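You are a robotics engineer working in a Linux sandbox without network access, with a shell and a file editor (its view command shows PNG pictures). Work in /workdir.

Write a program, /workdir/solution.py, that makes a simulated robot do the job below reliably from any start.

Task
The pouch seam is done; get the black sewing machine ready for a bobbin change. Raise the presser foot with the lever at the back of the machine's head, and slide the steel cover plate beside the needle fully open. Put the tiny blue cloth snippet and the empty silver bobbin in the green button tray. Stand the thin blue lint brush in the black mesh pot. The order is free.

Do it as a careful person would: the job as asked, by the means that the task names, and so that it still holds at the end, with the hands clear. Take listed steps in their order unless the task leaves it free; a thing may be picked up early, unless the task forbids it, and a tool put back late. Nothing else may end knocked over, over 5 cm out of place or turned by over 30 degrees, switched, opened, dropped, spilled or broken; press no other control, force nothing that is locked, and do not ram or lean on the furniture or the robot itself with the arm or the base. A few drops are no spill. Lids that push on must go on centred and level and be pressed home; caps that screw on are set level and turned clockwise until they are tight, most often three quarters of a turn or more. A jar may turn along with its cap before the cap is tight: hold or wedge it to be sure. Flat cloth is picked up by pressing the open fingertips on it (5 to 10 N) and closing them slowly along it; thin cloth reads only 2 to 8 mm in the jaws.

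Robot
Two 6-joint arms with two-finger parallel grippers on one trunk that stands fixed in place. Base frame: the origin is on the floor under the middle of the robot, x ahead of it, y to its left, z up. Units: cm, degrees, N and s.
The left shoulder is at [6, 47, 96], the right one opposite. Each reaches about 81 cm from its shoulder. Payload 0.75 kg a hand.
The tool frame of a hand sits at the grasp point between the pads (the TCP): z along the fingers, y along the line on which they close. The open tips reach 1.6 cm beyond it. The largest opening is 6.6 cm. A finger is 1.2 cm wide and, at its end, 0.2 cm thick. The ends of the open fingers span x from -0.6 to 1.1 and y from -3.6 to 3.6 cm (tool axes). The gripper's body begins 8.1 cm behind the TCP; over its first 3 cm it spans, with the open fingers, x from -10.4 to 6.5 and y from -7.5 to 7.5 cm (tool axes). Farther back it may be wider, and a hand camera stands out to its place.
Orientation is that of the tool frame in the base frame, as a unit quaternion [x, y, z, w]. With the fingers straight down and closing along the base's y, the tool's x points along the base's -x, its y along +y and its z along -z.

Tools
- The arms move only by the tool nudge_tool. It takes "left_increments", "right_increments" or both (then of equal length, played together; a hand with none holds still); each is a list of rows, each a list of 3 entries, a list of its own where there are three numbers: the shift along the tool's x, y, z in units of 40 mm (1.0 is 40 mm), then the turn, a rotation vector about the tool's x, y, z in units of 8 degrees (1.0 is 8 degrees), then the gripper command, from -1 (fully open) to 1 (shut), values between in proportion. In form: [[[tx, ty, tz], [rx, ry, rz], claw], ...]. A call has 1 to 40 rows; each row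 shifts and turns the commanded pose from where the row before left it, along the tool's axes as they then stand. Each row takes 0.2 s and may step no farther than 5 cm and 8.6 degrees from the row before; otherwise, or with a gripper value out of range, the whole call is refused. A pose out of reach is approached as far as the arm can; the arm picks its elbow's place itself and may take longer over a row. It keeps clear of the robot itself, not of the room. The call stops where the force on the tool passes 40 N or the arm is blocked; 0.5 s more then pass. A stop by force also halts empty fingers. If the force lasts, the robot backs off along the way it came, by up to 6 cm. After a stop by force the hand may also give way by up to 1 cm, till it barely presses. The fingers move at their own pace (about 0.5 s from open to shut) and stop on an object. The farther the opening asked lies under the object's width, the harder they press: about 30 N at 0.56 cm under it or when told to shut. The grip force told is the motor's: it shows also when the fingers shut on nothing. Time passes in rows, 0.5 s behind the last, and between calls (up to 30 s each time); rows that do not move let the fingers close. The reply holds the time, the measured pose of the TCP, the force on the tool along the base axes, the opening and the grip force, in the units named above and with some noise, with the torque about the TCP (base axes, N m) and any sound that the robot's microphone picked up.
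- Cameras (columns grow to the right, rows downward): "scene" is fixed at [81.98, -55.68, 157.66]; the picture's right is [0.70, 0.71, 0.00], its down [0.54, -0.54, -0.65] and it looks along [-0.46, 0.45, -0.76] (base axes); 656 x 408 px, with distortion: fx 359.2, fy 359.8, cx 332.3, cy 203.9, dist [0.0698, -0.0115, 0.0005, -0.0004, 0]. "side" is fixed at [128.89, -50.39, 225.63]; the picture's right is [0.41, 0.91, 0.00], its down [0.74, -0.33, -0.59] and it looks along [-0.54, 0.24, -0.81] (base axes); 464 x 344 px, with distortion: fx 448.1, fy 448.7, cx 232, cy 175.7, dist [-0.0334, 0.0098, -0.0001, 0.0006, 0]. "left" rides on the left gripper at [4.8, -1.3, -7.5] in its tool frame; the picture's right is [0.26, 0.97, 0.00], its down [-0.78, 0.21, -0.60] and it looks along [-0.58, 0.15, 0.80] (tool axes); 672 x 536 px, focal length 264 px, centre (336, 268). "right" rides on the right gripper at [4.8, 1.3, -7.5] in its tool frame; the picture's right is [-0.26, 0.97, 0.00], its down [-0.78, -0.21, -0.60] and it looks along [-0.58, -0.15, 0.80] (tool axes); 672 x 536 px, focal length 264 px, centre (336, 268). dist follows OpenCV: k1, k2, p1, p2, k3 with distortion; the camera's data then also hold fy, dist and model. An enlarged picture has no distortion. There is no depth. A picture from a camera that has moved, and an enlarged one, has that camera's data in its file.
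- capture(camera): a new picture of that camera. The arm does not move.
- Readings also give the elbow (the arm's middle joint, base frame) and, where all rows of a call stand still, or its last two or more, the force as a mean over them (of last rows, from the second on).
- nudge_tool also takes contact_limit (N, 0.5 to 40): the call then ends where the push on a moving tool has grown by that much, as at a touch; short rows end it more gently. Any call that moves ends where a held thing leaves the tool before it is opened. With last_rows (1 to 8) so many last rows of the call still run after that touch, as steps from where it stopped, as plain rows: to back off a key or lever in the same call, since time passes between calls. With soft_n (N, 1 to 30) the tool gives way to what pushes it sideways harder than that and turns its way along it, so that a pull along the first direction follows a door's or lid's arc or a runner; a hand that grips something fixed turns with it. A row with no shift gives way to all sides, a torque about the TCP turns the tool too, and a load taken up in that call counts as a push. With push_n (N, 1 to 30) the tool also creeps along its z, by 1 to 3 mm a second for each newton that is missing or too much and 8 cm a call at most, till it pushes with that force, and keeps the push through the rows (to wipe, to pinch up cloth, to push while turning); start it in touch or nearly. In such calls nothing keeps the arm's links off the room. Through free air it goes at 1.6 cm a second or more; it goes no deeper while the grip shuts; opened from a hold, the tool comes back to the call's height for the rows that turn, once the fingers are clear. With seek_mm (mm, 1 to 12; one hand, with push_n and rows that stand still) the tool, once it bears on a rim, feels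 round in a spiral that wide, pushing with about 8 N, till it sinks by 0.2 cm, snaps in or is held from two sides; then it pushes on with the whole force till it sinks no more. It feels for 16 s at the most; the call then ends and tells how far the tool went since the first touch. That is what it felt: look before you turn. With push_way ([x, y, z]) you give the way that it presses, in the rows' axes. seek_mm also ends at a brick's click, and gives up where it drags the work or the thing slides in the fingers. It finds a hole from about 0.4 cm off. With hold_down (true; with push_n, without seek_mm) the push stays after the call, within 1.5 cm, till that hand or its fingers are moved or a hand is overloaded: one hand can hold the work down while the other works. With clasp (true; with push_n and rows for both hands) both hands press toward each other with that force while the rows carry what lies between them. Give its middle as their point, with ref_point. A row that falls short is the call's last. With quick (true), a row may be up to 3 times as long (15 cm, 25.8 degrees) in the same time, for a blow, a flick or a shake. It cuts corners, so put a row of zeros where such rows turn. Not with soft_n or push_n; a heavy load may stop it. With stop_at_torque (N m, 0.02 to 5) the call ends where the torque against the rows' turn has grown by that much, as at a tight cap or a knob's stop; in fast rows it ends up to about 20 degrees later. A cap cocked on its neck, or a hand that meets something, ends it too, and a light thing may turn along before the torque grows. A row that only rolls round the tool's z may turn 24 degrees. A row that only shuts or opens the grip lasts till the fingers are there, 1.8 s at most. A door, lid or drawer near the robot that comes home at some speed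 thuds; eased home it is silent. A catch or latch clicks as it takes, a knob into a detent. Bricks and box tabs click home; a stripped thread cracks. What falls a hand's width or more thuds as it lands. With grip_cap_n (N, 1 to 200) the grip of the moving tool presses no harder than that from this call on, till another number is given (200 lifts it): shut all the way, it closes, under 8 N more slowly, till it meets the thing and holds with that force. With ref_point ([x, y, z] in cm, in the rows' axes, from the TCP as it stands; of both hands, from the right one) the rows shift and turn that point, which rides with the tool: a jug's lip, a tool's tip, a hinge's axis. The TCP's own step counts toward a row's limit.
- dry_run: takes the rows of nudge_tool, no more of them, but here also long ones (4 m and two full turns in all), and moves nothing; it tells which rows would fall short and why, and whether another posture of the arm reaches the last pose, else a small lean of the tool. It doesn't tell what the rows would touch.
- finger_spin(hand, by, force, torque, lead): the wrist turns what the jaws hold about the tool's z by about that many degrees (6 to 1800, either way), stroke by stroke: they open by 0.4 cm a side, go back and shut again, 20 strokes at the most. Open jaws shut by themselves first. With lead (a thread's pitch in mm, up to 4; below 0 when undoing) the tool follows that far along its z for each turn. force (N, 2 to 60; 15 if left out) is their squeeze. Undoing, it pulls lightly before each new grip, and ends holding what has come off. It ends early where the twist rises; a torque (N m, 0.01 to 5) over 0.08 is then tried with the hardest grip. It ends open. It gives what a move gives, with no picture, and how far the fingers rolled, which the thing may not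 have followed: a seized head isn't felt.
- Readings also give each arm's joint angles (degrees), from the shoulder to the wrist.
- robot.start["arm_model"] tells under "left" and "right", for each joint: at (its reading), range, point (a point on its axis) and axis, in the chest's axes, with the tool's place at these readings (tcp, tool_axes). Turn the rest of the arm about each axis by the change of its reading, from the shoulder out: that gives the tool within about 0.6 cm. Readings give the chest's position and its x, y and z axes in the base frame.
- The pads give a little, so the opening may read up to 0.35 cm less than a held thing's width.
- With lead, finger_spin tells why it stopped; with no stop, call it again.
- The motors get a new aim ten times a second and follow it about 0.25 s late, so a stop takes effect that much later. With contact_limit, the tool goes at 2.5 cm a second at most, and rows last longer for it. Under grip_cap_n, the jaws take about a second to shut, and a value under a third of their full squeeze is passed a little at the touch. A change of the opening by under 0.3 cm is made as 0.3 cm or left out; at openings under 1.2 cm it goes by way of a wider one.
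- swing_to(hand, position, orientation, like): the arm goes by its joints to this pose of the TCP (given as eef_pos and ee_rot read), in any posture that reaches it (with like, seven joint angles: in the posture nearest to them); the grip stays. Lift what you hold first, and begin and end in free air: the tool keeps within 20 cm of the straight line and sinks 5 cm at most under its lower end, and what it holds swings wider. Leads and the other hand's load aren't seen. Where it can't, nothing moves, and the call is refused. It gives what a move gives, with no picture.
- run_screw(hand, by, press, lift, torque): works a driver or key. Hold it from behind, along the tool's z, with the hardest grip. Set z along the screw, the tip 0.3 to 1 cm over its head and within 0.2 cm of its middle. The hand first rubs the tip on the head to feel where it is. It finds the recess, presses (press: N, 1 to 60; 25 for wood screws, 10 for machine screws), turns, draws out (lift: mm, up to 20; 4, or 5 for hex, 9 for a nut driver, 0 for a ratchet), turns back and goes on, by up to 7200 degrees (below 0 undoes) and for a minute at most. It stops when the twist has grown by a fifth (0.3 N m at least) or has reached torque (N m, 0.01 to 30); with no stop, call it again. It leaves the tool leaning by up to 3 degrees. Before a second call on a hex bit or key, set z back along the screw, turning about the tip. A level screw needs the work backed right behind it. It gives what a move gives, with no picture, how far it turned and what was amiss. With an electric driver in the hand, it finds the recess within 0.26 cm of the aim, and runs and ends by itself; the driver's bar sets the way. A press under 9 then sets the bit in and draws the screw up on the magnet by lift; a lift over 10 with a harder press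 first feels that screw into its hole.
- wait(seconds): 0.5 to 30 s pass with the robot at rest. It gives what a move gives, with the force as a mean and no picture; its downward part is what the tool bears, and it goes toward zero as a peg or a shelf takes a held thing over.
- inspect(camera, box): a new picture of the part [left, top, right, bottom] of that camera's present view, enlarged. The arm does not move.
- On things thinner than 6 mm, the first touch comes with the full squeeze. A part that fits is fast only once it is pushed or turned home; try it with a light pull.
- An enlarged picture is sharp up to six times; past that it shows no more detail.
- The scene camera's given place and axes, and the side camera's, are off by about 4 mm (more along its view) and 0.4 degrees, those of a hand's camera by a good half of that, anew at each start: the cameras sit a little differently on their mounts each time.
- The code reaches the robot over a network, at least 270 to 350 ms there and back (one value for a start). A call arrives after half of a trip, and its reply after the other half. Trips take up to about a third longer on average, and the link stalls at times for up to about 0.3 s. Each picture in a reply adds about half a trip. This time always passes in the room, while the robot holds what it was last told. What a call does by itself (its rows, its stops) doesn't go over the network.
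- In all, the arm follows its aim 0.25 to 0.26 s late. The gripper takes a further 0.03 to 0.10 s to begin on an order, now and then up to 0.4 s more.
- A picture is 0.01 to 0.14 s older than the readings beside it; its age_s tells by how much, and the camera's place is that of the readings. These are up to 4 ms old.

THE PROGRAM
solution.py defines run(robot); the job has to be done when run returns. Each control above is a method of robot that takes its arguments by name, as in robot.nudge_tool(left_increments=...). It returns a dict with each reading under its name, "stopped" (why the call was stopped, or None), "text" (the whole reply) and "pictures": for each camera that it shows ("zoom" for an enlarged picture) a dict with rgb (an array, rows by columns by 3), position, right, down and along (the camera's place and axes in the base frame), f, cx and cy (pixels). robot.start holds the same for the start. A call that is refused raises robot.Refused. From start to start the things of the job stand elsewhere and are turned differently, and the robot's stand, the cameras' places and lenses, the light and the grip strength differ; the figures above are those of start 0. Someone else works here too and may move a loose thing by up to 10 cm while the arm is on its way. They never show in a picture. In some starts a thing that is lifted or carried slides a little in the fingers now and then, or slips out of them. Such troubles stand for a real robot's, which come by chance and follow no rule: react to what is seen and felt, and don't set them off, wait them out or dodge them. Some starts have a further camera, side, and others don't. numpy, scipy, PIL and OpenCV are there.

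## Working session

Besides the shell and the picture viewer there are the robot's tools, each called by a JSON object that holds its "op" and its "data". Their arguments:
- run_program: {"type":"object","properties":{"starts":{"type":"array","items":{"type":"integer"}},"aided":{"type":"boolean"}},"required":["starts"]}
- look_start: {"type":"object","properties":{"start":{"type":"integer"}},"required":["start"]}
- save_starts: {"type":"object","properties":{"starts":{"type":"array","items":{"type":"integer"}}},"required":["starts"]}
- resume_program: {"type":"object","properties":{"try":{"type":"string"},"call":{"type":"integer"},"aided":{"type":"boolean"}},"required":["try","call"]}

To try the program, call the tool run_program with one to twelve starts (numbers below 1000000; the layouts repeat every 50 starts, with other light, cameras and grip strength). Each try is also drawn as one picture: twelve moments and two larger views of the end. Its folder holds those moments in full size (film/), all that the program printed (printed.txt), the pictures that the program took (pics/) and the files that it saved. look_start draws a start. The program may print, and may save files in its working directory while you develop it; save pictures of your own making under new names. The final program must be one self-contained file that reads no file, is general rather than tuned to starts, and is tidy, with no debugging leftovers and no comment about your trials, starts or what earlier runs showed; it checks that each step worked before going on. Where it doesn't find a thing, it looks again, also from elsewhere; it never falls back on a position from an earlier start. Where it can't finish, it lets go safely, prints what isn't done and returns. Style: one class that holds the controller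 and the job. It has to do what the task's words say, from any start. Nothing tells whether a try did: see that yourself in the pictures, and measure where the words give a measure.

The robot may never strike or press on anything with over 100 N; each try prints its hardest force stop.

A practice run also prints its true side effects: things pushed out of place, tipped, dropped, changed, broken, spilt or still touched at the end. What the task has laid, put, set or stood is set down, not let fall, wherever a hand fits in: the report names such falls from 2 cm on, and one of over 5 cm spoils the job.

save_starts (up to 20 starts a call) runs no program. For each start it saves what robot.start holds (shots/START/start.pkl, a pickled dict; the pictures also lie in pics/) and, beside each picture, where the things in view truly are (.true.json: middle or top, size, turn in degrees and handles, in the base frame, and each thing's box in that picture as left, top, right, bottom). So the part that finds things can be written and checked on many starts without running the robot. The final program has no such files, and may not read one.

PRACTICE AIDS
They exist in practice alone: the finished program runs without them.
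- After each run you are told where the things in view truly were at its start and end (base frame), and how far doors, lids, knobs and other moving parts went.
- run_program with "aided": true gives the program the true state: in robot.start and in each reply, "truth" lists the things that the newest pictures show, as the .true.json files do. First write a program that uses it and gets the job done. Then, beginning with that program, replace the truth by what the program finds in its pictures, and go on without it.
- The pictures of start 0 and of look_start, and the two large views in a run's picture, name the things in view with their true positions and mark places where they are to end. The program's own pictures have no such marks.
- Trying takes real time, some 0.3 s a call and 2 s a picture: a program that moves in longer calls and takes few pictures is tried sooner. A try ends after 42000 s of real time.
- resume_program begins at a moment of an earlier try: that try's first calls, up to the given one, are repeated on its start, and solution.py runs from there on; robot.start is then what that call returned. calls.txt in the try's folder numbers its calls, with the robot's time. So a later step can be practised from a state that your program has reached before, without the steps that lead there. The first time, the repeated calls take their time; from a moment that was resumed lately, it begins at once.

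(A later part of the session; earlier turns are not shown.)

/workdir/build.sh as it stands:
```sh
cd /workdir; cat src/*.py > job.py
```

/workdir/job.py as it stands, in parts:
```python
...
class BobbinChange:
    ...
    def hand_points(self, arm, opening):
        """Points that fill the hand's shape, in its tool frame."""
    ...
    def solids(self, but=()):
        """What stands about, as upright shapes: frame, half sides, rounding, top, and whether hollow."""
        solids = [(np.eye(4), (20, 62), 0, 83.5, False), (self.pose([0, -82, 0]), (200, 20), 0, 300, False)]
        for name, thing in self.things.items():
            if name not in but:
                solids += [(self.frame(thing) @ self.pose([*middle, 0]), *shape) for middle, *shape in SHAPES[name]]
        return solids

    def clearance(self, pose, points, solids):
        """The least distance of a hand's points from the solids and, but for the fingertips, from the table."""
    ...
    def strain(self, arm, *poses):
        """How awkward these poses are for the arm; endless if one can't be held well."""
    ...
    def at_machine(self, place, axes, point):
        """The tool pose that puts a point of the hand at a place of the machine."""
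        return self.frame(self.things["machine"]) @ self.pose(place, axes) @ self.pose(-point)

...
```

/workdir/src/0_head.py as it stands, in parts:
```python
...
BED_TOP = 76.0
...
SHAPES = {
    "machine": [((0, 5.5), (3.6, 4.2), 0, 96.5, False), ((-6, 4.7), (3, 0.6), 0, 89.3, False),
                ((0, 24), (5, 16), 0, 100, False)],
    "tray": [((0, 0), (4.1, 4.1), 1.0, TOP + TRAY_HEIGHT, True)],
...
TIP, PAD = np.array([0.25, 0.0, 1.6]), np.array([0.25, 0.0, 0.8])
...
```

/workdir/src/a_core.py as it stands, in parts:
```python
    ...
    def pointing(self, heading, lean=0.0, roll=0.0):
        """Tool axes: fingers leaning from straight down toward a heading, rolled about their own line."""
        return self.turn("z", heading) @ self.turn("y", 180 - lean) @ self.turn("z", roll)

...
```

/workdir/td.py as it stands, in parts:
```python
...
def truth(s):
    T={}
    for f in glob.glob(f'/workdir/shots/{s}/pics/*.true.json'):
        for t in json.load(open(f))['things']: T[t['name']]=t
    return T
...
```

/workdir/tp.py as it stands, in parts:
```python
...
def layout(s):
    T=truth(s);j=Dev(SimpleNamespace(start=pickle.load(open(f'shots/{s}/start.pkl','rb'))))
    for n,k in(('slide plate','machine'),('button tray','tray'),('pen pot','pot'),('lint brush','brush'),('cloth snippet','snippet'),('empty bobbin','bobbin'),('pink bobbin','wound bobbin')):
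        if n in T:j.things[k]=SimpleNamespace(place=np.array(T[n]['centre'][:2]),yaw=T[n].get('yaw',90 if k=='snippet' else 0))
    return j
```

```bash
cd /workdir; cat src/d_plan.py src/e_look.py
```

```text
    # ------------------------------------------------------------ planning

    def hand_points(self, arm, opening):
        """Points that fill the hand's shape, in its tool frame."""
        half, cube = opening / 2, arm.mount[1, 3]
        parts = [((-8.1, -3.4, 3.4, -7.8, 7.8), (-12, -3.4, 3.4, -7.8, 7.8)),
                 ((-12, -3.6, 3.6, -3.6, 3.6), (-23, -3.6, 3.6, -3.6, 3.6)),
                 ((-8, -10.6, -5, -2.6, 2.6), (-14.5, -10.6, -5, -2.6, 2.6)),
                 ((-7.1, 4.2, 6, cube - 1, cube + 1), (-9, 4.2, 6.6, cube - 1, cube + 1))]
        for side in (1, -1):
            cuts = [(z, low, high, side * half, side * (half + thick))
                    for z, low, high, thick in ((1.6, -0.45, 0.9, 0.25), (-4, -2.5, 2.9, 2.6), (-8, -3, 3, 4))]
            parts += zip(cuts, cuts[1:])
        points = []
        for front, back in parts:
            for z, x0, x1, y0, y1 in np.linspace(front, back, 8 if front[0] > 0 else 4):
                points += [(x, y, z) for x in np.linspace(x0, x1, 4)
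                           for y in np.linspace(y0, y1, 2 + int(abs(y1 - y0) / 2.2))]
        return np.array(points)

    def solids(self, but=()):
        """What stands about, as upright shapes: frame, half sides, rounding, top, and whether hollow."""
        solids = [(np.eye(4), (20, 62), 0, 83.5, False), (self.pose([0, -82, 0]), (200, 20), 0, 300, False)]
        for name, thing in self.things.items():
            if name not in but:
                solids += [(self.frame(thing) @ self.pose([*middle, 0]), *shape) for middle, *shape in SHAPES[name]]
        return solids

    def clearance(self, pose, points, solids):
        """The least distance of a hand's points from the solids and, but for the fingertips, from the table."""
        places = self.carry(pose, points)
        least = places[points[:, 2] < -2, 2].min(initial=np.inf) - TOP
        for frame, half, rounding, top, hollow in solids:
            beyond = np.abs((places[:, :2] - frame[:2, 3]) @ frame[:2, :2]) - half
            aside = np.hypot(*np.maximum(beyond, 0).T) + np.minimum(beyond.max(axis=1), 0) - rounding
            if hollow:
                aside = np.abs(aside + 0.15) - 0.15
            above = places[:, 2] - top
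            gaps = np.hypot(np.maximum(aside, 0), np.maximum(above, 0)) + np.minimum(np.maximum(aside, above), 0)
            least = min(least, gaps.min())
        return least

    def strain(self, arm, *poses):
        """How awkward these poses are for the arm; endless if one can't be held well."""
        worst = 0.0
        for pose in poses:
            span = np.linalg.norm(pose[:3, 3] - arm.palm * pose[:3, 2] - arm.shoulder)
            if not 21 < span < LONGEST_SPAN:
                return math.inf
            joints = self.motor_joints(arm, pose)
            room = np.minimum(joints - arm.limits[:, 0], arm.limits[:, 1] - joints).min()
            if min(room - 5, joints[4] - 16, 140 - abs(joints[3])) < 0:
                return math.inf
            worst = max(worst, max(0, span - 53) ** 2 / 16 + max(0, 1 - room / 20) + max(0, 2 - joints[4] / 15)
                        + (joints[3] / 140) ** 2 / 2 + (joints[5] / 175) ** 2 / 4)
        return worst

    def best(self, arm, options, points, solids, least, ample=2.0):
        """Of options with a pose and a cost, the cheapest that the arm holds well with room to spare."""
        rated = [(option.cost + self.strain(arm, option.pose, self.shifted(option.pose, [0, 0, 3])), option)
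                 for option in options]
        choice, lowest = None, math.inf
        for cost, option in sorted(rated, key=lambda pair: pair[0]):
            if cost >= lowest:
                break
            room = self.clearance(option.pose, points, solids)
            cost += 2 * max(0, ample - room) ** 2
            if room >= least and cost < lowest:
                choice, lowest = SimpleNamespace(**{**vars(option), "cost": cost, "room": room}), cost
        return choice

    def crossing(self, arm, start, goal):
        """Poses from one to another, evenly in the joints and in height."""
        first, last = self.motor_joints(arm, start), self.motor_joints(arm, goal)
        count = 1 + int(max(np.abs(last - first).max() / 6, np.linalg.norm(goal[:3, 3] - start[:3, 3]) / 2))
        path = []
        for share in np.linspace(0, 1, count + 1):
            pose = self.true_pose(arm, self.links(arm, first + share * (last - first))[2])
            pose[2, 3] = start[2, 3] + share * (goal[2, 3] - start[2, 3])
            path.append(pose)
        return path[:-1] + [goal]

    def route(self, arm, start, goal, points, solids):
        """The lowest way up, across and down that keeps well clear of everything."""
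        def raised(pose):
            lifts = [self.shifted(pose, [0, 0, lift]) for lift in (0, 1.5, 3, 5, 8, 12, 17, 24)]
            return [lifted for lifted in lifts if self.clearance(lifted, points, solids) > 2]

        def within(pose):
            return np.linalg.norm(pose[:3, 3] - arm.palm * pose[:3, 2] - arm.shoulder) < LONGEST_SPAN + 1

        ends = [(first, last) for first in filter(within, raised(start)) for last in filter(within, raised(goal))]
        for first, last in sorted(ends, key=lambda pair: pair[0][2, 3] + pair[1][2, 3] + abs(pair[0][2, 3] - pair[1][2, 3]) / 4):
            path = self.crossing(arm, first, last)
            if all(within(pose) and self.clearance(pose, points, solids) > 1.8 for pose in path):
                return path
        return None

    def travel(self, arm, goal, load=None):
        """Brings the hand, and the points of a thing it holds, to a pose; False if it didn't get there."""
        points = self.hand_points(arm, max(arm.opening, self.width(arm)))
        points = points if load is None else np.r_[points, load]
        solids, start = self.solids(), self.where(arm)
        paths = [self.route(arm, start, goal, points, solids)]
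        if paths[0] is None:
            way = self.stance(*WAYPOINT[arm.name])
            paths = [self.route(arm, *leg, points, solids) for leg in ((start, way), (way, goal))]
        if any(path is None for path in paths):
            return False
        step = 3.5 if load is None else 2.0
        for path in paths:
            for leg in (path[:1], path[1:]):
                if np.abs(leg[-1] - self.where(arm)).max() > 0.2 and not self.glide(arm, *leg, step=step):
                    return False
        return np.allclose(paths[-1][-1], goal) or self.glide(arm, goal, step=1.5)

    def stance(self, place, *angles):
        return self.pose(place, self.pointing(*angles))

    def bearing(self, arm, place):
        return self.heading(np.subtract(place[:2], arm.shoulder[:2]))

    # ------------------------------------------------------ looking around

    def park(self, arm):
        """Takes a hand out of the way, and out of the scene camera's view."""
        stances = [self.stance(*WAYPOINT[arm.name]), self.stance(*PARKED[arm.name])]
        if np.linalg.norm(self.where(arm)[:3, 3] - stances[1][:3, 3]) < 4:
            return
        if "machine" not in self.things or self.travel(arm, stances[0]):
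            self.swing(arm, *stances)

    def look_closely(self, camera, point, radius):
        """An enlarged view of the room round a point."""
        plain = self.plain_view(camera)
        size = np.array(plain.rgb.shape[1::-1])
        tile = size * np.clip(2 * radius * plain.lens[0, 0] / np.linalg.norm(point - plain.pose[:3, 3]) / size[1], 1 / 6, 1)
        corner = np.clip(self.project(plain, point) - tile / 2, 0, size - tile)
        return self.shoot(camera, [*corner, *(corner + tile)])

    def hand_view(self, arm):
        view = self.shoot(arm.name)
        self.locate(view)
        return view

    def survey(self):
        """Maps the table, and finds the true places of the hands, the machine and the loose things."""
        self.park(self.left)
        self.park(self.right)
        views = [self.mosaic("scene")]
        self.map_detail, self.map_valid = self.grain(views[0], self.grid)
        for arm in (self.left, self.right):
            self.swing(arm, self.stance(*WAYPOINT[arm.name]))
            for stance in OUTLOOKS[arm.name]:
                self.swing(arm, self.stance(*stance))
                views.append(self.hand_view(arm))
            self.park(arm)
        for view in views[1:]:
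            view.pose = self.camera_pose(self.arms[view.camera], view.read)
        machine = self.see_machine(views)
        if machine is None or min(len(arm.fixes) for arm in self.arms.values()) < 3:
            return False
        self.things["machine"] = machine
        self.note(views[0])
        return True

    def look_at(self, name, aside=0, load=None):
        """Looks at a thing's last place from close by; gives the names of all things seen."""
        arm, height = self.right, 7 if name == "pot" else 1
        target = np.array([*self.things[name].place, TOP + height])
        options = [SimpleNamespace(
            pose=self.stance(target, self.bearing(arm, target) + aside + swerve, lean) @ self.pose([-1, 0, -far]),
            cost=(swerve / 50) ** 2 + abs(lean - 15) / 30 + (far - 15) / 6)
            for swerve in range(-75, 76, 25) for lean in (15, 25, 35, 45) for far in (15, 21)]
        sight = np.linspace(arm.mount[:3, 3], [1, 0, 11], 12)
        points = np.r_[self.hand_points(arm, FULL_OPENING), sight, np.zeros((0, 3)) if load is None else load]
        choice = self.best(arm, options, points, self.solids(but=[name] if name != "pot" else []), 2.0)
        if choice is None:
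            return set()
        if load is None:
            arm.opening = FULL_OPENING
        return self.note(self.hand_view(arm)) if self.travel(arm, choice.pose, load) else set()

    def search(self, name, load=None):
        """Looks over the whole table until a thing turns up."""
        arm = self.right
        if self.travel(arm, self.stance(*PARKED["right"]), load) and name in self.note(self.mosaic("scene")):
            return True
        if load is None:
            arm.opening = FULL_OPENING
        for stance in SWEEP:
            if self.travel(arm, self.stance(*stance), load) and name in self.note(self.hand_view(arm)):
                return True
        return False

    def find(self, name):
        """A thing as it lies now, seen from close by; None if it is nowhere to be seen."""
        searches = 0
        for aside in (0, 50, -50, 0, 50):
            known = self.things.get(name)
            if known is not None and name in self.look_at(name, aside):
                if np.linalg.norm(self.things[name].place - known.place) < 4:
                    return self.things[name]
            elif known is None or aside <= 0:
                searches += 1
                if searches > 2 or not self.search(name):
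                    break
        return None

    def glance(self, name):
        """Looks round a thing without moving; gives the names of all things seen."""
        seen = self.note(self.look_closely("scene", np.array([*self.things[name].place, TOP + 3]), 18))
        return seen | self.note(self.shoot("right"))
```

```bash
cd /workdir; cat src/f_job.py; cat devjob.py; cat tp.py td.py
```

```text
    # --------------------------------------------------------- the machine

    def at_machine(self, place, axes, point):
        """The tool pose that puts a point of the hand at a place of the machine."""
        return self.frame(self.things["machine"]) @ self.pose(place, axes) @ self.pose(-point)

    def lever_pose(self, angle):
        paddle = LEVER_PIVOT + self.turn("y", angle) @ (LEVER_PADDLE - LEVER_PIVOT)
        return self.at_machine(paddle, self.pointing(0, 55), PAD)

    def lever_angle(self):
        """The lever's angle, if its paddle is between the left pads."""
        pads = self.carry(np.linalg.inv(self.frame(self.things["machine"])) @ self.where(self.left), PAD)
        now, down = pads - LEVER_PIVOT, LEVER_PADDLE - LEVER_PIVOT
        return self.heading([-now[2], -now[0]]) - self.heading([-down[2], -down[0]])

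    def pinch_lever(self, angle):
        """Closes the left fingers where the paddle is at this angle; True if it is there."""
        arm, grip = self.left, self.lever_pose(angle)
        self.settle(arm, grip @ self.pose([0, 0, -4]), within=0.3)
        self.settle(arm, grip)
        return 0.8 < self.jaws(arm, 0) < 1.5

    def leave_lever(self):
        self.jaws(self.left, 3.0)
        self.glide(self.left, self.where(self.left) @ self.pose([0, 0, -4.5]))

    def raise_foot(self):
        arm = self.left
        arm.opening = 3.0
        if not self.travel(arm, self.lever_pose(40) @ self.pose([0, 0, -7])):
            return False
        for angle in (0, 0, 25, 50):
            if self.pinch_lever(angle):
                stalls = 0
                for _ in range(16):
                    angle = self.lever_angle()
                    self.glide(arm, self.lever_pose(angle + 6), self.lever_pose(min(angle + 12, LEVER_SWING + 8)), step=0.5)
                    stalls += angle > LEVER_SWING - 12 and self.lever_angle() < angle + 3
                    if stalls or self.width(arm) < 0.4:
                        break
                self.leave_lever()
                if self.pinch_lever(LEVER_SWING):
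                    self.leave_lever()
                    return True
            self.leave_lever()
        return False

    def plate_travel(self):
        """How far the cover plate stands open, as the left hand sees it."""
        arm, machine = self.left, self.things["machine"]
        arm.opening = FULL_OPENING
        if not self.travel(arm, self.at_machine([-1, -7, BED_TOP + 14], self.turn("x", 15) @ self.pointing(0, 5), TIP)):
            return None
        grid = self.make_grid(machine.place - 14, machine.place + 14, 0.05)
        field = self.edges(self.hand_view(arm), grid, BED_TOP)
        bed = self.turned_fit(field, grid, BED_OUTLINE, [machine.yaw])
        plate = self.turned_fit(field, grid, PLATE_OUTLINE, [machine.yaw])
        aside, along = (plate.place - bed.place) @ self.turn("z", machine.yaw)[:2, :2]
        print("plate", aside, along, bed.score, plate.score, bed.place - machine.place)
        return -along if abs(aside) < 0.5 and np.linalg.norm(bed.place - machine.place) < 0.8 else None

    def press_down(self, arm, force):
        return {"push_n": force, "push_way": (-self.read_pose(arm)[2, :3]).tolist()}

    def open_plate(self):
        arm, machine = self.left, self.frame(self.things["machine"])
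        axes = self.turn("x", 28) @ self.pointing(0)
        travel = self.plate_travel() or 0.0
        for force in (12, 18, 24, 28):
            touch = self.at_machine([0.3, -1.6 - travel * 0.6, BED_TOP], axes, TIP)
            if not self.travel(arm, self.shifted(touch, machine[:3, :3] @ [0, -4, 3])):
                return False
            self.jaws(arm, 0)
            self.settle(arm, self.shifted(touch, [0, 0, 0.7]), within=0.2)
            self.say(arm, "above")
            self.send(arm, self.rows(arm, [self.read_pose(arm)] * 6, 1), **self.press_down(arm, force))
            self.say(arm, "press")
            for _ in range(3):
                pull = machine[:3, :3] @ [0, -(PLATE_TRAVEL - travel + 1.0) / 3, 0]
                self.glide(arm, self.shifted(self.where(arm), pull), step=0.3, **self.press_down(arm, force))
                self.say(arm, "drag")
            self.glide(arm, self.shifted(self.where(arm), [0, 0, 4]))
            travel = self.plate_travel() or 0.0
            if travel > PLATE_TRAVEL - 0.2:
                return True
        return False

    # ------------------------------------------------------ the loose things

    def grip_pose(self, place, axes, level):
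        """The tool pose with its pads over a place and its lowest fingertip at a level."""
        pose = self.pose([*place, 0], axes) @ self.pose([-TIP[0], 0, -1.15])
        return self.shifted(pose, [0, 0, level - self.carry(pose, [TIP - [0.63, 0, 0], TIP + [0.63, 0, 0]])[:, 2].min()])

    def grips(self, place, headings, level, leans=range(0, 56, 5)):
        return [SimpleNamespace(pose=self.grip_pose(place, self.pointing(heading, lean), level),
                                heading=heading, lean=lean, cost=abs(lean) / 45)
                for heading in headings for lean in leans]

    def come_over(self, name, pose, height, load=None):
        """Hovers over a pose and looks whether the thing is still where it was."""
        place = self.things[name].place
        if not self.travel(self.right, self.shifted(pose, [0, 0, height]), load):
            return False
        seen = self.glance(name)
        return name in self.things and np.linalg.norm(self.things[name].place - place) < 1.2 and (
            name in seen or name == "brush")

    def tray_spot(self, name, lean=None, least=0.5):
        """How to hold the hand to set a thing down in the tray."""
        arm, tray = self.right, self.things["tray"]
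        options = []
        for offset in np.ndindex(5, 5):
            offset = (np.array(offset) - 2) * 1.2
            spot = self.carry(self.frame(tray), [*offset, 0])[:2]
            colours = np.concatenate([self.ring(tray.view, spot, radius, BUTTON_TOP) for radius in (0.5, 1.0)])
            if name == "bobbin":
                cost = colours.std(axis=0).mean()
            else:
                around = np.r_[colours, self.ring(tray.view, spot, 1.8, BUTTON_TOP)]
                cost = 4 * (around[:, 2] - around[:, :2].max(axis=1) > 0.25).mean()
            cost += np.sum(offset ** 2) / 20 + 2 * sum(np.linalg.norm(spot - other) < 2.3 for other in self.filled)
            for option in self.grips(spot, self.bearing(arm, spot) + np.array([0, -20, 20]), BUTTON_TOP + RELEASE[name],
                                     range(0, 61, 10) if lean is None else (lean - 8, lean, lean + 8)):
                option.spot = spot
                option.cost += cost + (0 if lean is None else abs(option.lean - lean) / 6)
                options.append(option)
        return self.best(arm, options, self.hand_points(arm, 3.0), self.solids(but=[name]), least, 1.5)

    def holds(self, name):
        low, high = HELD_WIDTH[name]
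        return low < self.width(self.right) < high

    def pick_bobbin(self, least):
        arm, bobbin = self.right, self.things["bobbin"]
        spot = self.tray_spot("bobbin")
        options = self.grips(bobbin.place, self.bearing(arm, bobbin.place) + np.arange(-90, 91, 15), TOP + 0.2)
        for option in options:
            option.cost += 0 if spot is None else max(0, abs(option.lean - spot.lean - 2) - 3) / 4
        grip = self.best(arm, options, self.hand_points(arm, 3.4), self.solids(but=["bobbin"]), least, 1.2)
        if grip is None:
            return None
        print("grip", grip.lean, grip.heading, grip.room, grip.cost)
        arm.opening = 3.4
        if not self.come_over("bobbin", grip.pose, 4):
            return None
        pose = self.shifted(grip.pose, [*(self.things["bobbin"].place - bobbin.place), 0])
        self.settle(arm, self.shifted(pose, [0, 0, 1.5]), within=0.15)
        self.settle(arm, pose, within=0.15, tries=3)
        self.say(arm, "at")
        self.jaws(arm, 0)
        self.say(arm, "shut")
        return grip

    def pick_snippet(self, least):
        arm, snippet = self.right, self.things["snippet"]
        headings = [snippet.yaw + turn + aside for turn in (90, 270) for aside in (-15, 0, 15)]
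        options = self.grips(snippet.place, headings, TOP + 0.1)
        opening = 2.2
        grip = self.best(arm, options, self.hand_points(arm, opening), self.solids(but=["snippet"]), least, 1.2)
        if grip is None:
            return None
        print("grip", grip.lean, grip.heading, grip.room, grip.cost)
        arm.opening = opening
        if not self.come_over("snippet", grip.pose, 4):
            return None
        pose = self.shifted(grip.pose, [*(self.things["snippet"].place - snippet.place), 0])
        self.settle(arm, self.shifted(pose, [0, 0, 0.6]), within=0.12)
        self.say(arm, "above")
        self.send(arm, self.rows(arm, [self.read_pose(arm)] * 6, 1), **self.press_down(arm, 6))
        self.say(arm, "press")
        self.shoot("right")
        self.send(arm, [[[0, 0, 0], [0, 0, 0], 1 - 2 * width / FULL_OPENING] for width in np.linspace(opening, 0, 12)],
                  **self.press_down(arm, 6))
        arm.opening = 0
        self.say(arm, "shut")
        self.shoot("right")
        return grip

    def stow(self, name, least):
        """Puts the snippet or the bobbin in the tray."""
        arm = self.right
        load = TIP + np.array([[x, y, z] for x in (-1, 1) for y in (-1, 1) for z in (-0.5, 0.6)])
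        for _ in range(5):
            if self.find("tray") is None or self.find(name) is None:
                return False
            grip = self.pick_bobbin(least) if name == "bobbin" else self.pick_snippet(least)
            if grip is None:
                continue
            self.glide(arm, self.shifted(self.where(arm), [0, 0, 2.5]), step=0.6)
            self.say(arm, "lifted")
            self.shoot("right")
            if not self.holds(name):
                self.jaws(arm, 3.0)
                continue
            del self.things[name]
            for _ in range(4):
                spot = self.tray_spot(name, grip.lean if name == "bobbin" else None, 0.2)
                print("spot", spot and (spot.lean, spot.heading, spot.room, spot.cost))
                if spot is not None and self.come_over("tray", spot.pose, 4, load):
                    break
            self.say(arm, "over tray")
            self.settle(arm, spot.pose, within=0.2, tries=3)
            self.say(arm, "down")
            self.jaws(arm, 3.0)
            self.glide(arm, self.shifted(self.where(arm), [0, 0, 4]), step=1)
            self.filled.append(spot.spot)
            self.look_at("tray")
            return True
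        return False
import sys,pickle,time,copy
from job import *
np.set_printoptions(precision=2,suppress=True,linewidth=200)
class Dev(BobbinChange):
    def __init__(s,robot):
        s.log=[];s.moves=[];s.tag='';super().__init__(robot)
    def shoot(s,camera,box=None):
        v=super().shoot(camera,box);v.tag=s.tag;v.reading={k:x for k,x in s.reading.items() if k not in('pictures','text','truth')}
        if s.tag!='tile':s.log.append(v)
        return v
    def mosaic(s,*a,**k):
        t=s.tag;s.tag='tile';v=super().mosaic(*a,**k);s.tag=t;v.tag='mosaic';v.reading={k:x for k,x in s.reading.items() if k not in('pictures','text','truth')};s.log.append(v);return v
    def align_finely(s,*a):
        c,sh=super().align_finely(*a);s.share=sh;return c,sh
    def locate(s,v):
        t=time.time();arm=s.arms[v.camera];a=s.true_pose(arm,v.read);ok=super().locate(v);b=s.true_pose(arm,v.read)
        if not ok or (len(arm.fixes)>5 and np.linalg.norm(b[:3,3]-a[:3,3])>.25):print('  locate',v.camera,len(arm.fixes),ok,round(s.share,2),'moved',b[:3,3]-a[:3,3],round(np.degrees(Rotation.from_matrix(a[:3,:3].T@b[:3,:3]).magnitude()),2))
        return ok
    def send(s,arm,rows,**k):
        slim=lambda:{k:x for k,x in s.reading.items() if k not in('pictures','text','truth','arm_model')}
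        r0=slim();ok=super().send(arm,rows,**k);s.moves.append((arm.name,rows,k,r0,slim(),s.tag))
        if not ok:print('  STOP',s.reading['stopped'][:150])
        return ok
    def say(s,arm,t=''):
        l=s.reading;h=arm.name;print(t,'t',l['clock'],'p',s.where(arm)[:3,3],'F',l[h+'_force'],'w',l[h+'_gripper_width'],l[h+'_finger_force'],'q',np.delete(np.round(l[h+'_joint angles']),2),l.get('sound',''))
    def zoom_at(s,camera,P,z):
        v=s.plain_view(camera);u=s.project(v,np.array(P,float));size=np.array(v.rgb.shape[1::-1]);t=size/z
        c=np.clip(u-t/2,0,size-t);return s.shoot(camera,[*c,*(c+t)])
    def save(s):
        st=dict(s.robot.start)
        d={k:v for k,v in s.__dict__.items() if k not in('robot','map_detail','map_valid')}
        pickle.dump(dict(d,start=st),open('log.pkl','wb'))
def load(run):
    d=pickle.load(open(f'/workdir/runs/{run}/log.pkl','rb'));j=Dev(SimpleNamespace(start=d['start']));j.__dict__.update(d);return j
from td import *
def layout(s):
    T=truth(s);j=Dev(SimpleNamespace(start=pickle.load(open(f'shots/{s}/start.pkl','rb'))))
    for n,k in(('slide plate','machine'),('button tray','tray'),('pen pot','pot'),('lint brush','brush'),('cloth snippet','snippet'),('empty bobbin','bobbin'),('pink bobbin','wound bobbin')):
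        if n in T:j.things[k]=SimpleNamespace(place=np.array(T[n]['centre'][:2]),yaw=T[n].get('yaw',90 if k=='snippet' else 0))
    return j
from devjob import *
import json,glob
RUNS=['005_start3','005_start8','006_start1','006_start5','006_start6','006_start10','006_start18']
def truth(s):
    T={}
    for f in glob.glob(f'/workdir/shots/{s}/pics/*.true.json'):
        for t in json.load(open(f))['things']: T[t['name']]=t
    return T
def get(r):
    j=load(r);vs=[v for v in j.log if v.tag in('mosaic','cal')]
    for v in vs:
        if v.read is not None:v.pose=j.camera_pose(j.arms[v.camera],v.read)
    return j,vs,truth(int(r.split('start')[1]))
```

View /workdir/start0/pics/000_scene.png

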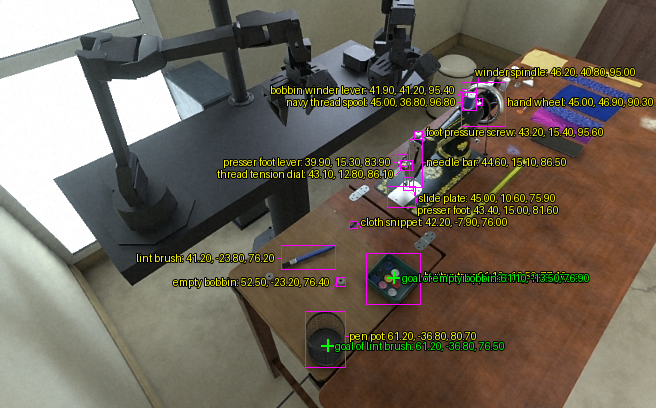

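```bash
cd /workdir; ls runs; ls runs/008_start0 runs/008_start0/film runs/008_start0/pics | head -100; cat runs/008_start0/printed.txt; cat mont.py; python3 -c "
from td import *
T=truth(0)
for k,v in T.items(): print(k,{a:b for a,b in v.items() if a not in('name','box')})
"
```

```text
002_start0
003_start0
004_start14
004_start3
004_start7
004_start8
005_start3
005_start8
006_start1
006_start10
006_start18
006_start5
006_start6
007_start1
008_start0
009_start0
009_start1
010_start2
runs/008_start0:
calls.txt
film
film.png
log.pkl
pics
printed.txt
solution.py

runs/008_start0/film:
00_0s.png
01_22s.png
02_41s.png
03_64s.png
04_86s.png
05_109s.png
06_126s.png
07_149s.png
08_179s.png
09_210s.png
10_248s.png
11_285s.png

runs/008_start0/pics:
000_left.json
000_left.png
000_right.json
000_right.png
000_scene.json
000_scene.png
000_side.json
000_side.png
004_zoom.json
004_zoom.png
005_zoom.json
005_zoom.png
007_zoom.json
007_zoom.png
008_zoom.json
008_zoom.png
009_zoom.json
009_zoom.png
010_zoom.json
010_zoom.png
011_zoom.json
011_zoom.png
012_zoom.json
012_zoom.png
016_left.json
016_left.png
019_left.json
019_left.png
022_left.json
022_left.png
025_left.json
025_left.png
027_left.json
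027_left.png
030_left.json
030_left.png
033_left.json
033_left.png
038_right.json
038_right.png
041_right.json
041_right.png
044_right.json
044_right.png
047_right.json
047_right.png
050_right.json
050_right.png
053_right.json
053_right.png
056_right.json
056_right.png
096_right.json
096_right.png
099_right.json
099_right.png
101_zoom.json
101_zoom.png
102_right.json
102_right.png
113_right.json
113_right.png
117_zoom.json
117_zoom.png
118_right.json
118_right.png
126_right.json
126_right.png
128_right.json
128_right.png
131_right.json
131_right.png
133_zoom.json
133_zoom.png
134_right.json
134_right.png
True {'machine': (array([45. ,  9.9]), 0), 'tray': (array([ 61.05, -14.2 ]), 3), 'pot': (array([ 61.1, -37.2]), 0), 'brush': (array([ 41.31, -24.23]), 250), 'snippet': (array([42.35, -8.55]), 90), 'wound bobbin': (array([ 39.1, -35.7]), 0), 'bobbin': (array([ 52.5, -23.8]), 0)}
lever True
plate False
grip 30 -18.484235502819388 2.9398159008520537 0.774816664139035
at t 206.8 p [ 52.18 -23.7   77.89] F [1.4, 1.2, 3.9] w 3.4 0.0 q [ 37.  39.  94. -44.  36.  86.] 
shut t 208.2 p [ 52.1  -23.7   77.82] F [-4.4, -5.9, 5.1] w 1.81 30.1 q [ 37.  39.  94. -43.  36.  86.] 
lifted t 210.0 p [ 51.45 -24.07  77.93] F [5.4, 3.8, -9.6] w 1.81 30.1 q [ 37.  38.  94. -40.  38.  83.] 
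spot (30, np.float64(10.916252147409523), np.float64(1.5497841530036316), np.float64(1.3881092636213066))
over tray t 214.9 p [ 60.6  -13.92  85.25] F [-20.5, -12.9, 1.9] w 1.8 30.5 q [ 36.  46.  63. -18.  41.  33.] 
down t 220.5 p [ 60.52 -14.3   78.87] F [-19.4, -13.9, 5.9] w 1.8 29.7 q [ 35.  52.  64. -20.  36.  35.] 
bobbin True
grip 0 379.96974086761475 4.1000000000000085 0.013748049087405139
above t 248.0 p [42.41 -8.67 77.63] F [-4.4, -6.4, -2.9] w 2.23 0.1 q [47. 49. 68. -0. 63. 25.] 
press t 250.2 p [42.86 -8.15 77.49] F [-9.2, -11.0, 4.8] w 2.23 0.0 q [47. 49. 68. -0. 61. 25.] 
shut t 255.2 p [43.16 -7.79 77.47] F [-1.7, -1.6, 12.0] w 0.13 29.9 q [47. 49. 67. -0. 60. 25.] 
lifted t 257.8 p [42.64 -8.37 77.49] F [3.7, 2.4, -4.8] w 0.13 30.6 q [47. 49. 67. -0. 62. 25.] 
spot (40, np.float64(9.909459970883923), np.float64(1.3699832492428334), np.float64(1.6595386453433087))
over tray t 264.2 p [ 63.03 -13.49  86.02] F [-5.0, -3.6, 5.7] w 0.12 29.9 q [ 36.  47.  65. -30.  31.  44.] 
down t 268.8 p [ 62.97 -14.14  79.18] F [-10.1, -6.6, 5.2] w 0.12 30.3 q [ 36.  54.  65. -35.  28.  49.] 
snippet True
import sys,cv2,numpy as np
def mont(ims,cols,out,w=None,labels=None):
    ims=[cv2.imread(i) if isinstance(i,str) else i for i in ims]
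    if w: ims=[cv2.resize(i,(w,int(i.shape[0]*w/i.shape[1])),interpolation=cv2.INTER_AREA if i.shape[1]>w else cv2.INTER_CUBIC) for i in ims]
    H=max(i.shape[0] for i in ims);W=max(i.shape[1] for i in ims)
    rows=(len(ims)+cols-1)//cols
    M=np.zeros((H*rows,W*cols,3),np.uint8)
    for k,i in enumerate(ims):
        i=i.copy()
        if labels: cv2.putText(i,str(labels[k]),(3,14),0,0.5,(0,255,255),1)
        r,c=divmod(k,cols);M[r*H:r*H+i.shape[0],c*W:c*W+i.shape[1]]=i
    cv2.imwrite(out,M)
if __name__=='__main__':
    mont(sys.argv[4:],int(sys.argv[2]),sys.argv[1],int(sys.argv[3]) or None,[s.split('/')[-3][-8:]+'/'+s.split('/')[-1][:-4] if s.count('/')>=2 else s for s in sys.argv[4:]])
presser foot lever {'centre': [39.9, 15.3, 83.9], 'handles': [[39.3, 15.3, 82.6]], 'moves': 'turns', 'axis': [0.0, 1.0, 0.0], 'pivot': [41.5, 15.3, 87.2], 'now': -0.0, 'shut_open': [0.0, 80.0]}
slide plate {'centre': [45.0, 10.6, 75.9], 'handles': [[44.9, 8.4, 76.0]], 'moves': 'slides', 'axis': [0.0, -1.0, 0.0], 'now': 0.0, 'shut_open': [0.0, 5.2]}
cloth snippet {'centre': [42.2, -7.9, 76.0], 'corners': [[41.7, -6.5, 76.0], [42.2, -9.5, 76.1], [42.6, -9.2, 75.9], [42.3, -6.2, 75.9]], 'top_z': 76.2, 'own_corners': [[42.8, -8.7, 75.8], [42.5, -6.6, 75.8], [41.7, -6.5, 76.0], [41.8, -9.0, 76.2]], 'lies_open': 1.0}
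button tray {'centre': [61.1, -13.5, 77.1], 'size': [10.0, 10.0, 2.6], 'yaw': 4.0, 'tilt': 0, 'foot_top_z': [75.8, 78.4]}
empty bobbin {'centre': [52.5, -23.2, 76.4], 'size': [2.0, 2.0, 1.2], 'yaw': 135.0, 'tilt': 0, 'foot_top_z': [75.8, 77.0]}
lint brush {'centre': [41.2, -23.8, 76.2], 'size': [15.0, 1.3, 0.8], 'yaw': -110.0, 'tilt': 0, 'foot_top_z': [75.8, 76.6]}
pen pot {'centre': [61.2, -36.8, 80.7], 'size': [8.0, 8.0, 9.8], 'yaw': -178.0, 'tilt': 0, 'foot_top_z': [75.8, 85.6]}
foot pressure screw {'centre': [43.2, 15.4, 95.6], 'handles': [[43.2, 15.4, 95.9]], 'moves': 'turns', 'axis': [0.0, 0.0, -1.0], 'pivot': [43.2, 15.4, 95.0], 'now': 0.0, 'shut_open': [-180.0, 180.0]}
thread take-up lever {'centre': [45.0, 13.7, 92.0], 'moves': 'slides', 'axis': [0.0, 0.0, 1.0], 'now': -0.0, 'shut_open': [-3.5, 1.2]}
thread tension dial {'centre': [43.1, 12.8, 86.1], 'handles': [[43.1, 11.9, 86.1]], 'moves': 'turns', 'axis': [0.0, 1.0, 0.0], 'pivot': [43.1, 13.0, 86.1], 'now': 0.0, 'shut_open': [-120.0, 120.0]}
needle bar {'centre': [44.6, 15.1, 86.5], 'moves': 'slides', 'axis': [0.0, 0.0, -1.0], 'now': 0.77, 'shut_open': [-0.3, 2.9]}
presser foot {'centre': [43.4, 15.0, 81.6], 'moves': 'slides', 'axis': [0.0, 0.0, 1.0], 'now': -0.0, 'shut_open': [0.0, 1.0]}
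navy thread spool {'centre': [45.0, 36.8, 96.8], 'size': [2.8, 2.8, 4.3], 'yaw': 90.0, 'tilt': 0, 'foot_top_z': [94.7, 99.0]}
bobbin winder lever {'centre': [41.9, 41.2, 95.4], 'handles': [[40.9, 41.2, 96.0]], 'moves': 'turns', 'axis': [0.0, 0.0, 1.0], 'pivot': [43.6, 41.2, 95.0], 'now': 0.0, 'shut_open': [0.0, 50.0]}
winder spindle {'centre': [46.2, 40.8, 95.0], 'moves': 'turns', 'axis': [0.0, 0.0, 1.0], 'pivot': [46.2, 40.8, 94.6], 'now': 0.0, 'shut_open': [0.0, 360.0]}
hand wheel {'centre': [45.0, 46.9, 90.3], 'handles': [[45.0, 47.6, 96.3]], 'moves': 'turns', 'axis': [0.0, 1.0, 0.0], 'pivot': [45.0, 45.7, 90.3], 'now': -0.0, 'shut_open': [0.0, 360.0]}
```

```bash
cd /workdir; ls runs/007_start1/pics | grep png | tr '\n' ' '; cat runs/007_start1/printed.txt | tail -40; ls v
```

```text
000_left.png 000_right.png 000_scene.png 000_side.png 004_zoom.png 005_zoom.png 006_zoom.png 008_zoom.png 009_zoom.png 010_zoom.png 011_zoom.png 012_zoom.png 013_zoom.png 017_left.png 020_left.png 023_left.png 026_left.png 028_left.png 031_left.png 034_left.png 037_left.png 044_left.png 048_left.png 050_left.png 051_zoom.png 060_left.png 061_zoom.png 063_left.png 065_left.png 066_zoom.png 069_left.png 076_left.png 079_left.png 081_left.png 083_left.png 086_left.png 088_left.png 089_zoom.png   locate left True 0.73 moved [-0.03  1.31  0.5 ] 2.21 2.3
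  locate left True 0.77 moved [ 0.11  0.   -0.03] 0.04 1.5
  locate left True 0.74 moved [-0.19 -0.14 -0.04] 0.38 1.6
  locate left True 0.71 moved [-0.17 -0.03 -0.16] 0.35 1.4
  locate left True 0.74 moved [ 0.02 -0.05 -0.03] 0.01 1.5
  locate left True 0.67 moved [0.03 0.06 0.02] 0.02 1.0
  locate left True 0.62 moved [-0.01  0.05 -0.09] 0.06 0.9
namespace(place=array([40. , 16.8]), yaw=0, score=np.float32(0.62703913))
  locate left True 0.5 moved [-0.03  0.09 -0.18] 0.11 0.7
back t 71.8 p [29.76 21.53 86.09] F [0.7, 2.6, 4.4] w 3.0 0.1 q [ 75.  14. 137. -83.  52. 142.] 
grip t 75.2 p [33.86 21.52 83.25] F [-4.7, 7.1, 6.4] w 3.0 0.0 q [ 67.  21. 134. -93.  49. 147.] 
[33.79 21.5  83.26]
shut t 77.0 p [33.93 21.63 83.23] F [-6.3, 5.0, 8.4] w 1.18 33.7 q [ 66.  21. 134. -93.  49. 147.] 
arc 15 now 6 r 5.09 t 79.7 p [33.31 21.63 83.53] F [13.3, -7.2, -7.3] w 1.18 32.9 q [ 68.  21. 134. -92.  50. 147.] 
arc 30 now 28 r 5.22 t 81.6 p [31.76 21.68 84.8 ] F [13.4, -5.0, -9.1] w 1.18 32.9 q [ 71.  17. 136. -87.  50. 144.] 
arc 45 now 42 r 5.32 t 83.3 p [31.09 21.64 85.81] F [14.0, -7.4, -13.9] w 1.18 33.2 q [ 72.  15. 136. -84.  50. 141.] 
arc 60 now 58 r 5.36 t 85.0 p [30.66 21.62 87.31] F [8.9, -7.2, -15.8] w 1.18 33.5 q [ 73.  12. 136. -82.  52. 137.] 
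arc 75 now 72 r 5.36 t 86.6 p [30.68 21.62 88.58] F [2.5, 2.0, -14.1] w 1.18 33.1 q [ 73.   9. 136. -80.  52. 134.] 
arc 90 now 77 r 5.38 t 88.3 p [30.75 21.61 89.07] F [-1.7, -1.8, -27.2] w 1.18 32.8 q [ 72.   8. 135. -77.  52. 130.] 
open t 90.5 p [31.09 21.05 90.4 ] F [0.9, -1.7, -9.7] w 2.96 0.0 q [ 72.   7. 135. -79.  52. 130.] 
  locate left True 0.71 moved [ 0.    0.1  -0.05] 0.18 0.9
above t 106.5 p [40.27 14.69 78.66] F [1.9, -0.5, -6.6] w 0.0 25.5 q [ 50.  48.  70. -12.  77.  52.] 
press t 109.5 p [40.87 13.52 77.61] F [-8.0, 4.6, 19.7] w 0.0 25.9 q [ 50.  50.  69. -13.  73.  53.] 
[ 0.67 -2.8  76.08] clock: 109.5
left_eef_pos: [40.84, 12.25, 77.4]
left_ee_rot: [0.015, 0.989, 0.145, 0.014]
left_force: [-8.0, 4.6, 19.7]
left_mean force: [-4.4, 4.62, 6.72]
left_wrist_torque: [0.45, 0.52, 0.05]
left_gripper_width: 0.0
left_finger_force: 25.9
left_joint angles: [49.8, 49.5, 0.0, 69.2, -12.7, 73.3, 53
drag t 112.2 p [41.06 11.21 77.61] F [-13.6, 12.9, 17.4] w 0.0 25.8 q [ 51.  53.  62. -12.  76.  54.] 
[ 0.88 -5.11 76.07]
drag t 115.0 p [41.12  9.11 77.6 ] F [-12.5, 14.9, 18.0] w 0.0 25.8 q [ 53.  57.  55. -12.  80.  54.] 
[ 0.94 -7.22 76.06]
drag t 117.8 p [41.62  7.66 77.41] F [-14.3, 21.6, 19.2] w 0.0 25.7 q [ 53.  62.  45. -12.  86.  54.] 
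[ 1.43 -8.65 75.87]
a.png
b.png
c.png
loc14.pkl
loc3.pkl
loc7.pkl
loc8.pkl
o1
o2
```

```bash
cd /workdir; P=runs/007_start1/pics; python3 mont.py v/a.png 3 560 $P/044_left.png $P/050_left.png $P/069_left.png $P/076_left.png $P/079_left.png $P/088_left.png $P/051_zoom.png $P/066_zoom.png $P/089_zoom.png
```

```text
(no output)
```

View /workdir/v/a.png

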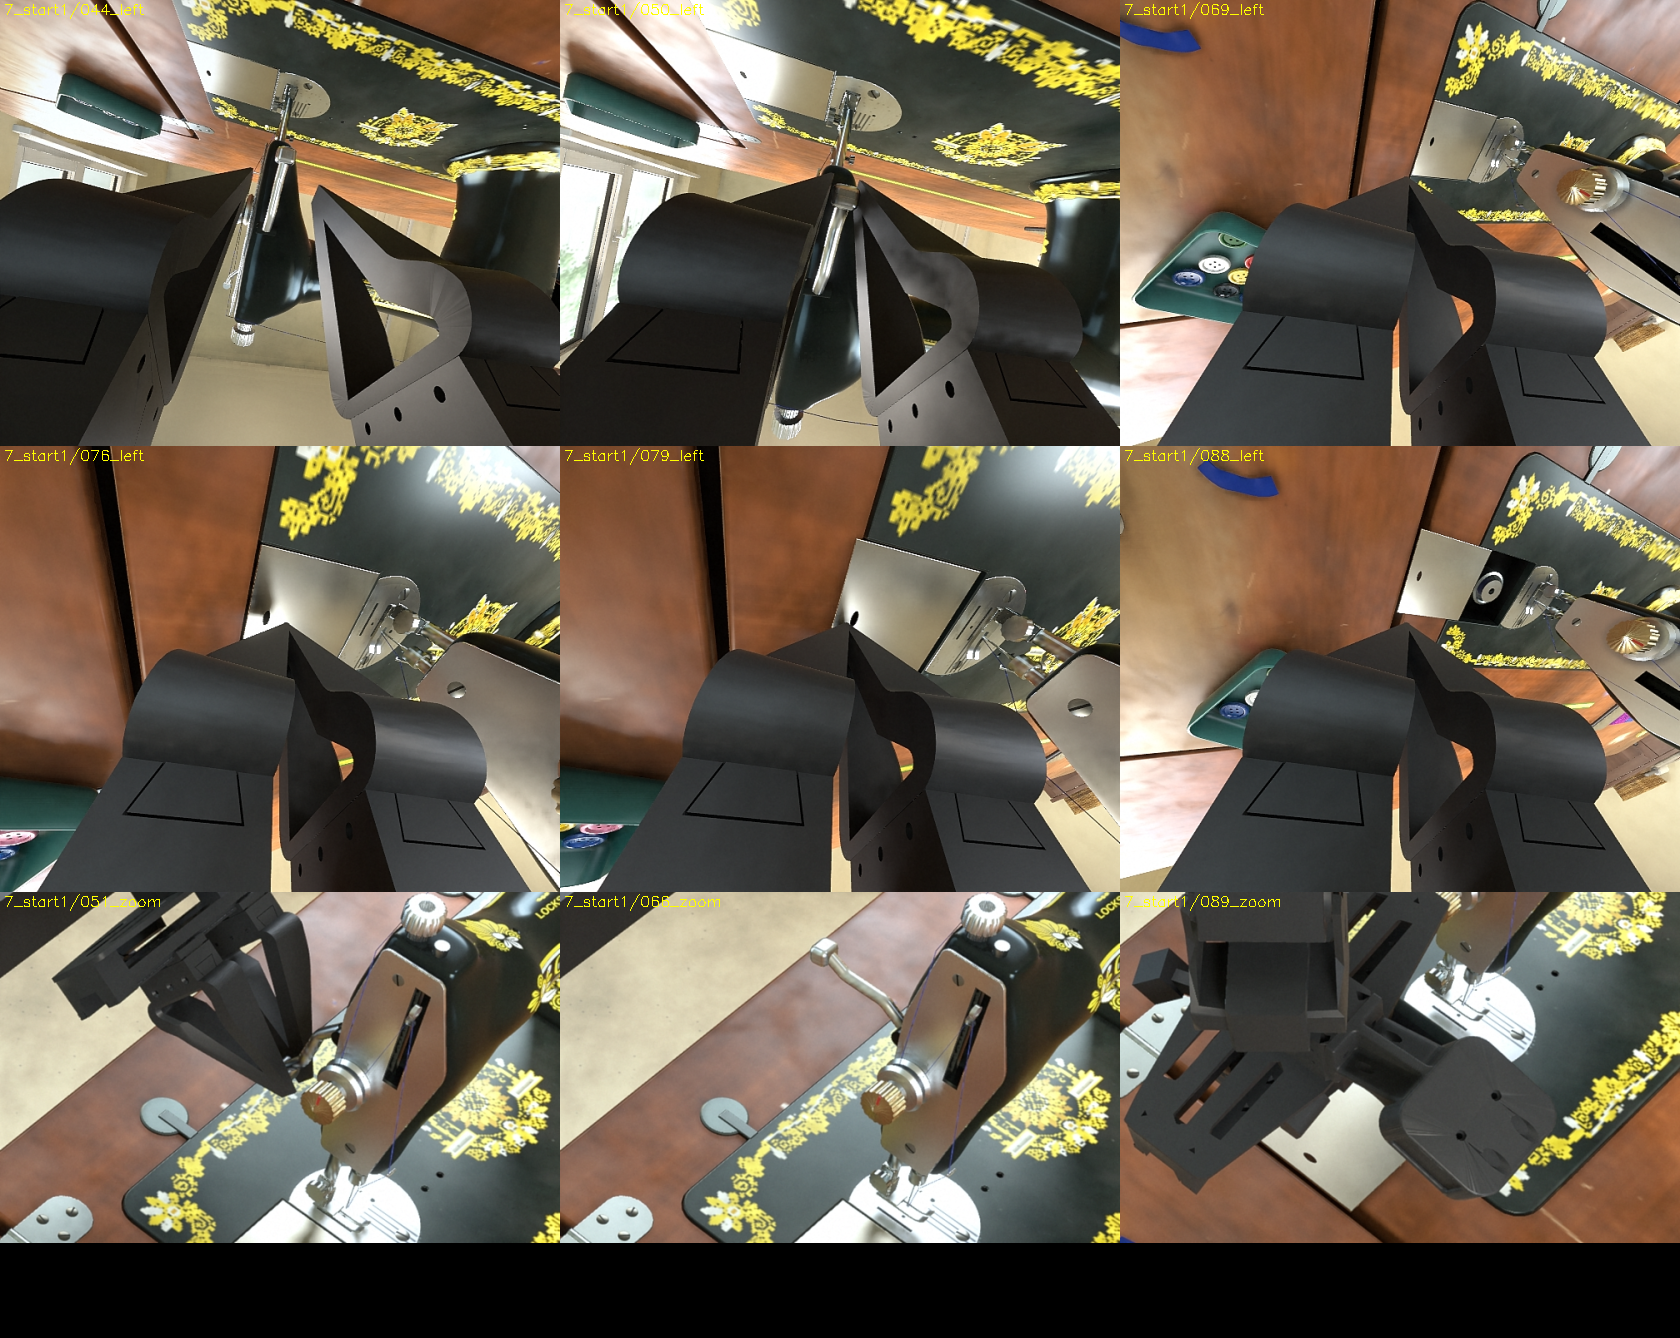

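```bash
cd /workdir; python3 - <<'E'
import re
p='src/0_head.py';s=open(p).read()
s=s.replace('''    "machine": [((0, 5.5), (3.6, 4.2), 0, 96.5, False), ((-6, 4.7), (3, 0.6), 0, 89.3, False),
                ((0, 24), (5, 16), 0, 100, False)],''','''    "machine": [((0, 6), (3.5, 3.8), 0, 96.5, False), ((-1.9, 2.4), (1.4, 1.3), 0, 87.6, False),
                ((-6, 4.7), (3, 0.6), 0, 89.3, False), ((0, 24), (5, 16), 0, 100, False)],''')
open(p,'w').write(s)
E
sh build.sh; cat > t5.py <<'E'
from tp import *
for s in range(20):
    j=layout(s);m=j.things['machine']
    out=[]
    for arm in (j.left,j.right):
        pts=j.hand_points(arm,0);sol=j.solids()
        opts=[]
        for h in range(-60,91,15):
          for lean in range(0,51,10):
            for roll in (-30,0,30):
                ax=j.pointing(h,lean,roll)
                a,b=(j.at_machine([0,y,BED_TOP],ax,TIP) for y in(-1.2,-7.5))
                c=j.strain(arm,a,b)
                if c<9:
                    room=min(j.clearance(p,pts,sol) for p in(a,b))
                    if room>1.5:opts.append((c+lean/45+abs(roll)/60+2*max(0,2.5-room)**2,h,lean,roll,room))
        out.append(np.round(min(opts),1) if opts else None)
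    print(s,m.place,*out)
print(j.left.palm,j.left.upper,j.left.fore,j.left.shoulder,j.left.limits)
E
python3 t5.py
```

```text
0 [45.  10.6] None None
1 [40.  15.6] None None
2 [45.  10.6] None None
3 [40.  20.6] None None
4 [40.  15.6] None None
5 [40.  15.6] None None
6 [40.  15.6] None None
7 [40.  15.6] None None
8 [45.  10.6] None None
9 [45.  10.6] None None
10 [40.  20.6] None None
11 [40.  15.6] None None
12 [45.  15.6] None None
13 [40.  15.6] None None
14 [40.  15.6] None None
15 [40.  15.6] None None
16 [40.  20.6] None None
17 [45.  10.6] None None
18 [45.  15.6] None None
19 [40.  15.6] None None
19.97181514034215 30.58957665610951 29.99446282232772 [ 5.99 46.99 96.  ] [[-175.  175.]
 [-104.   70.]
 [   2.  178.]
 [-175.  175.]
 [-105.  126.]
 [-175.  175.]]
```

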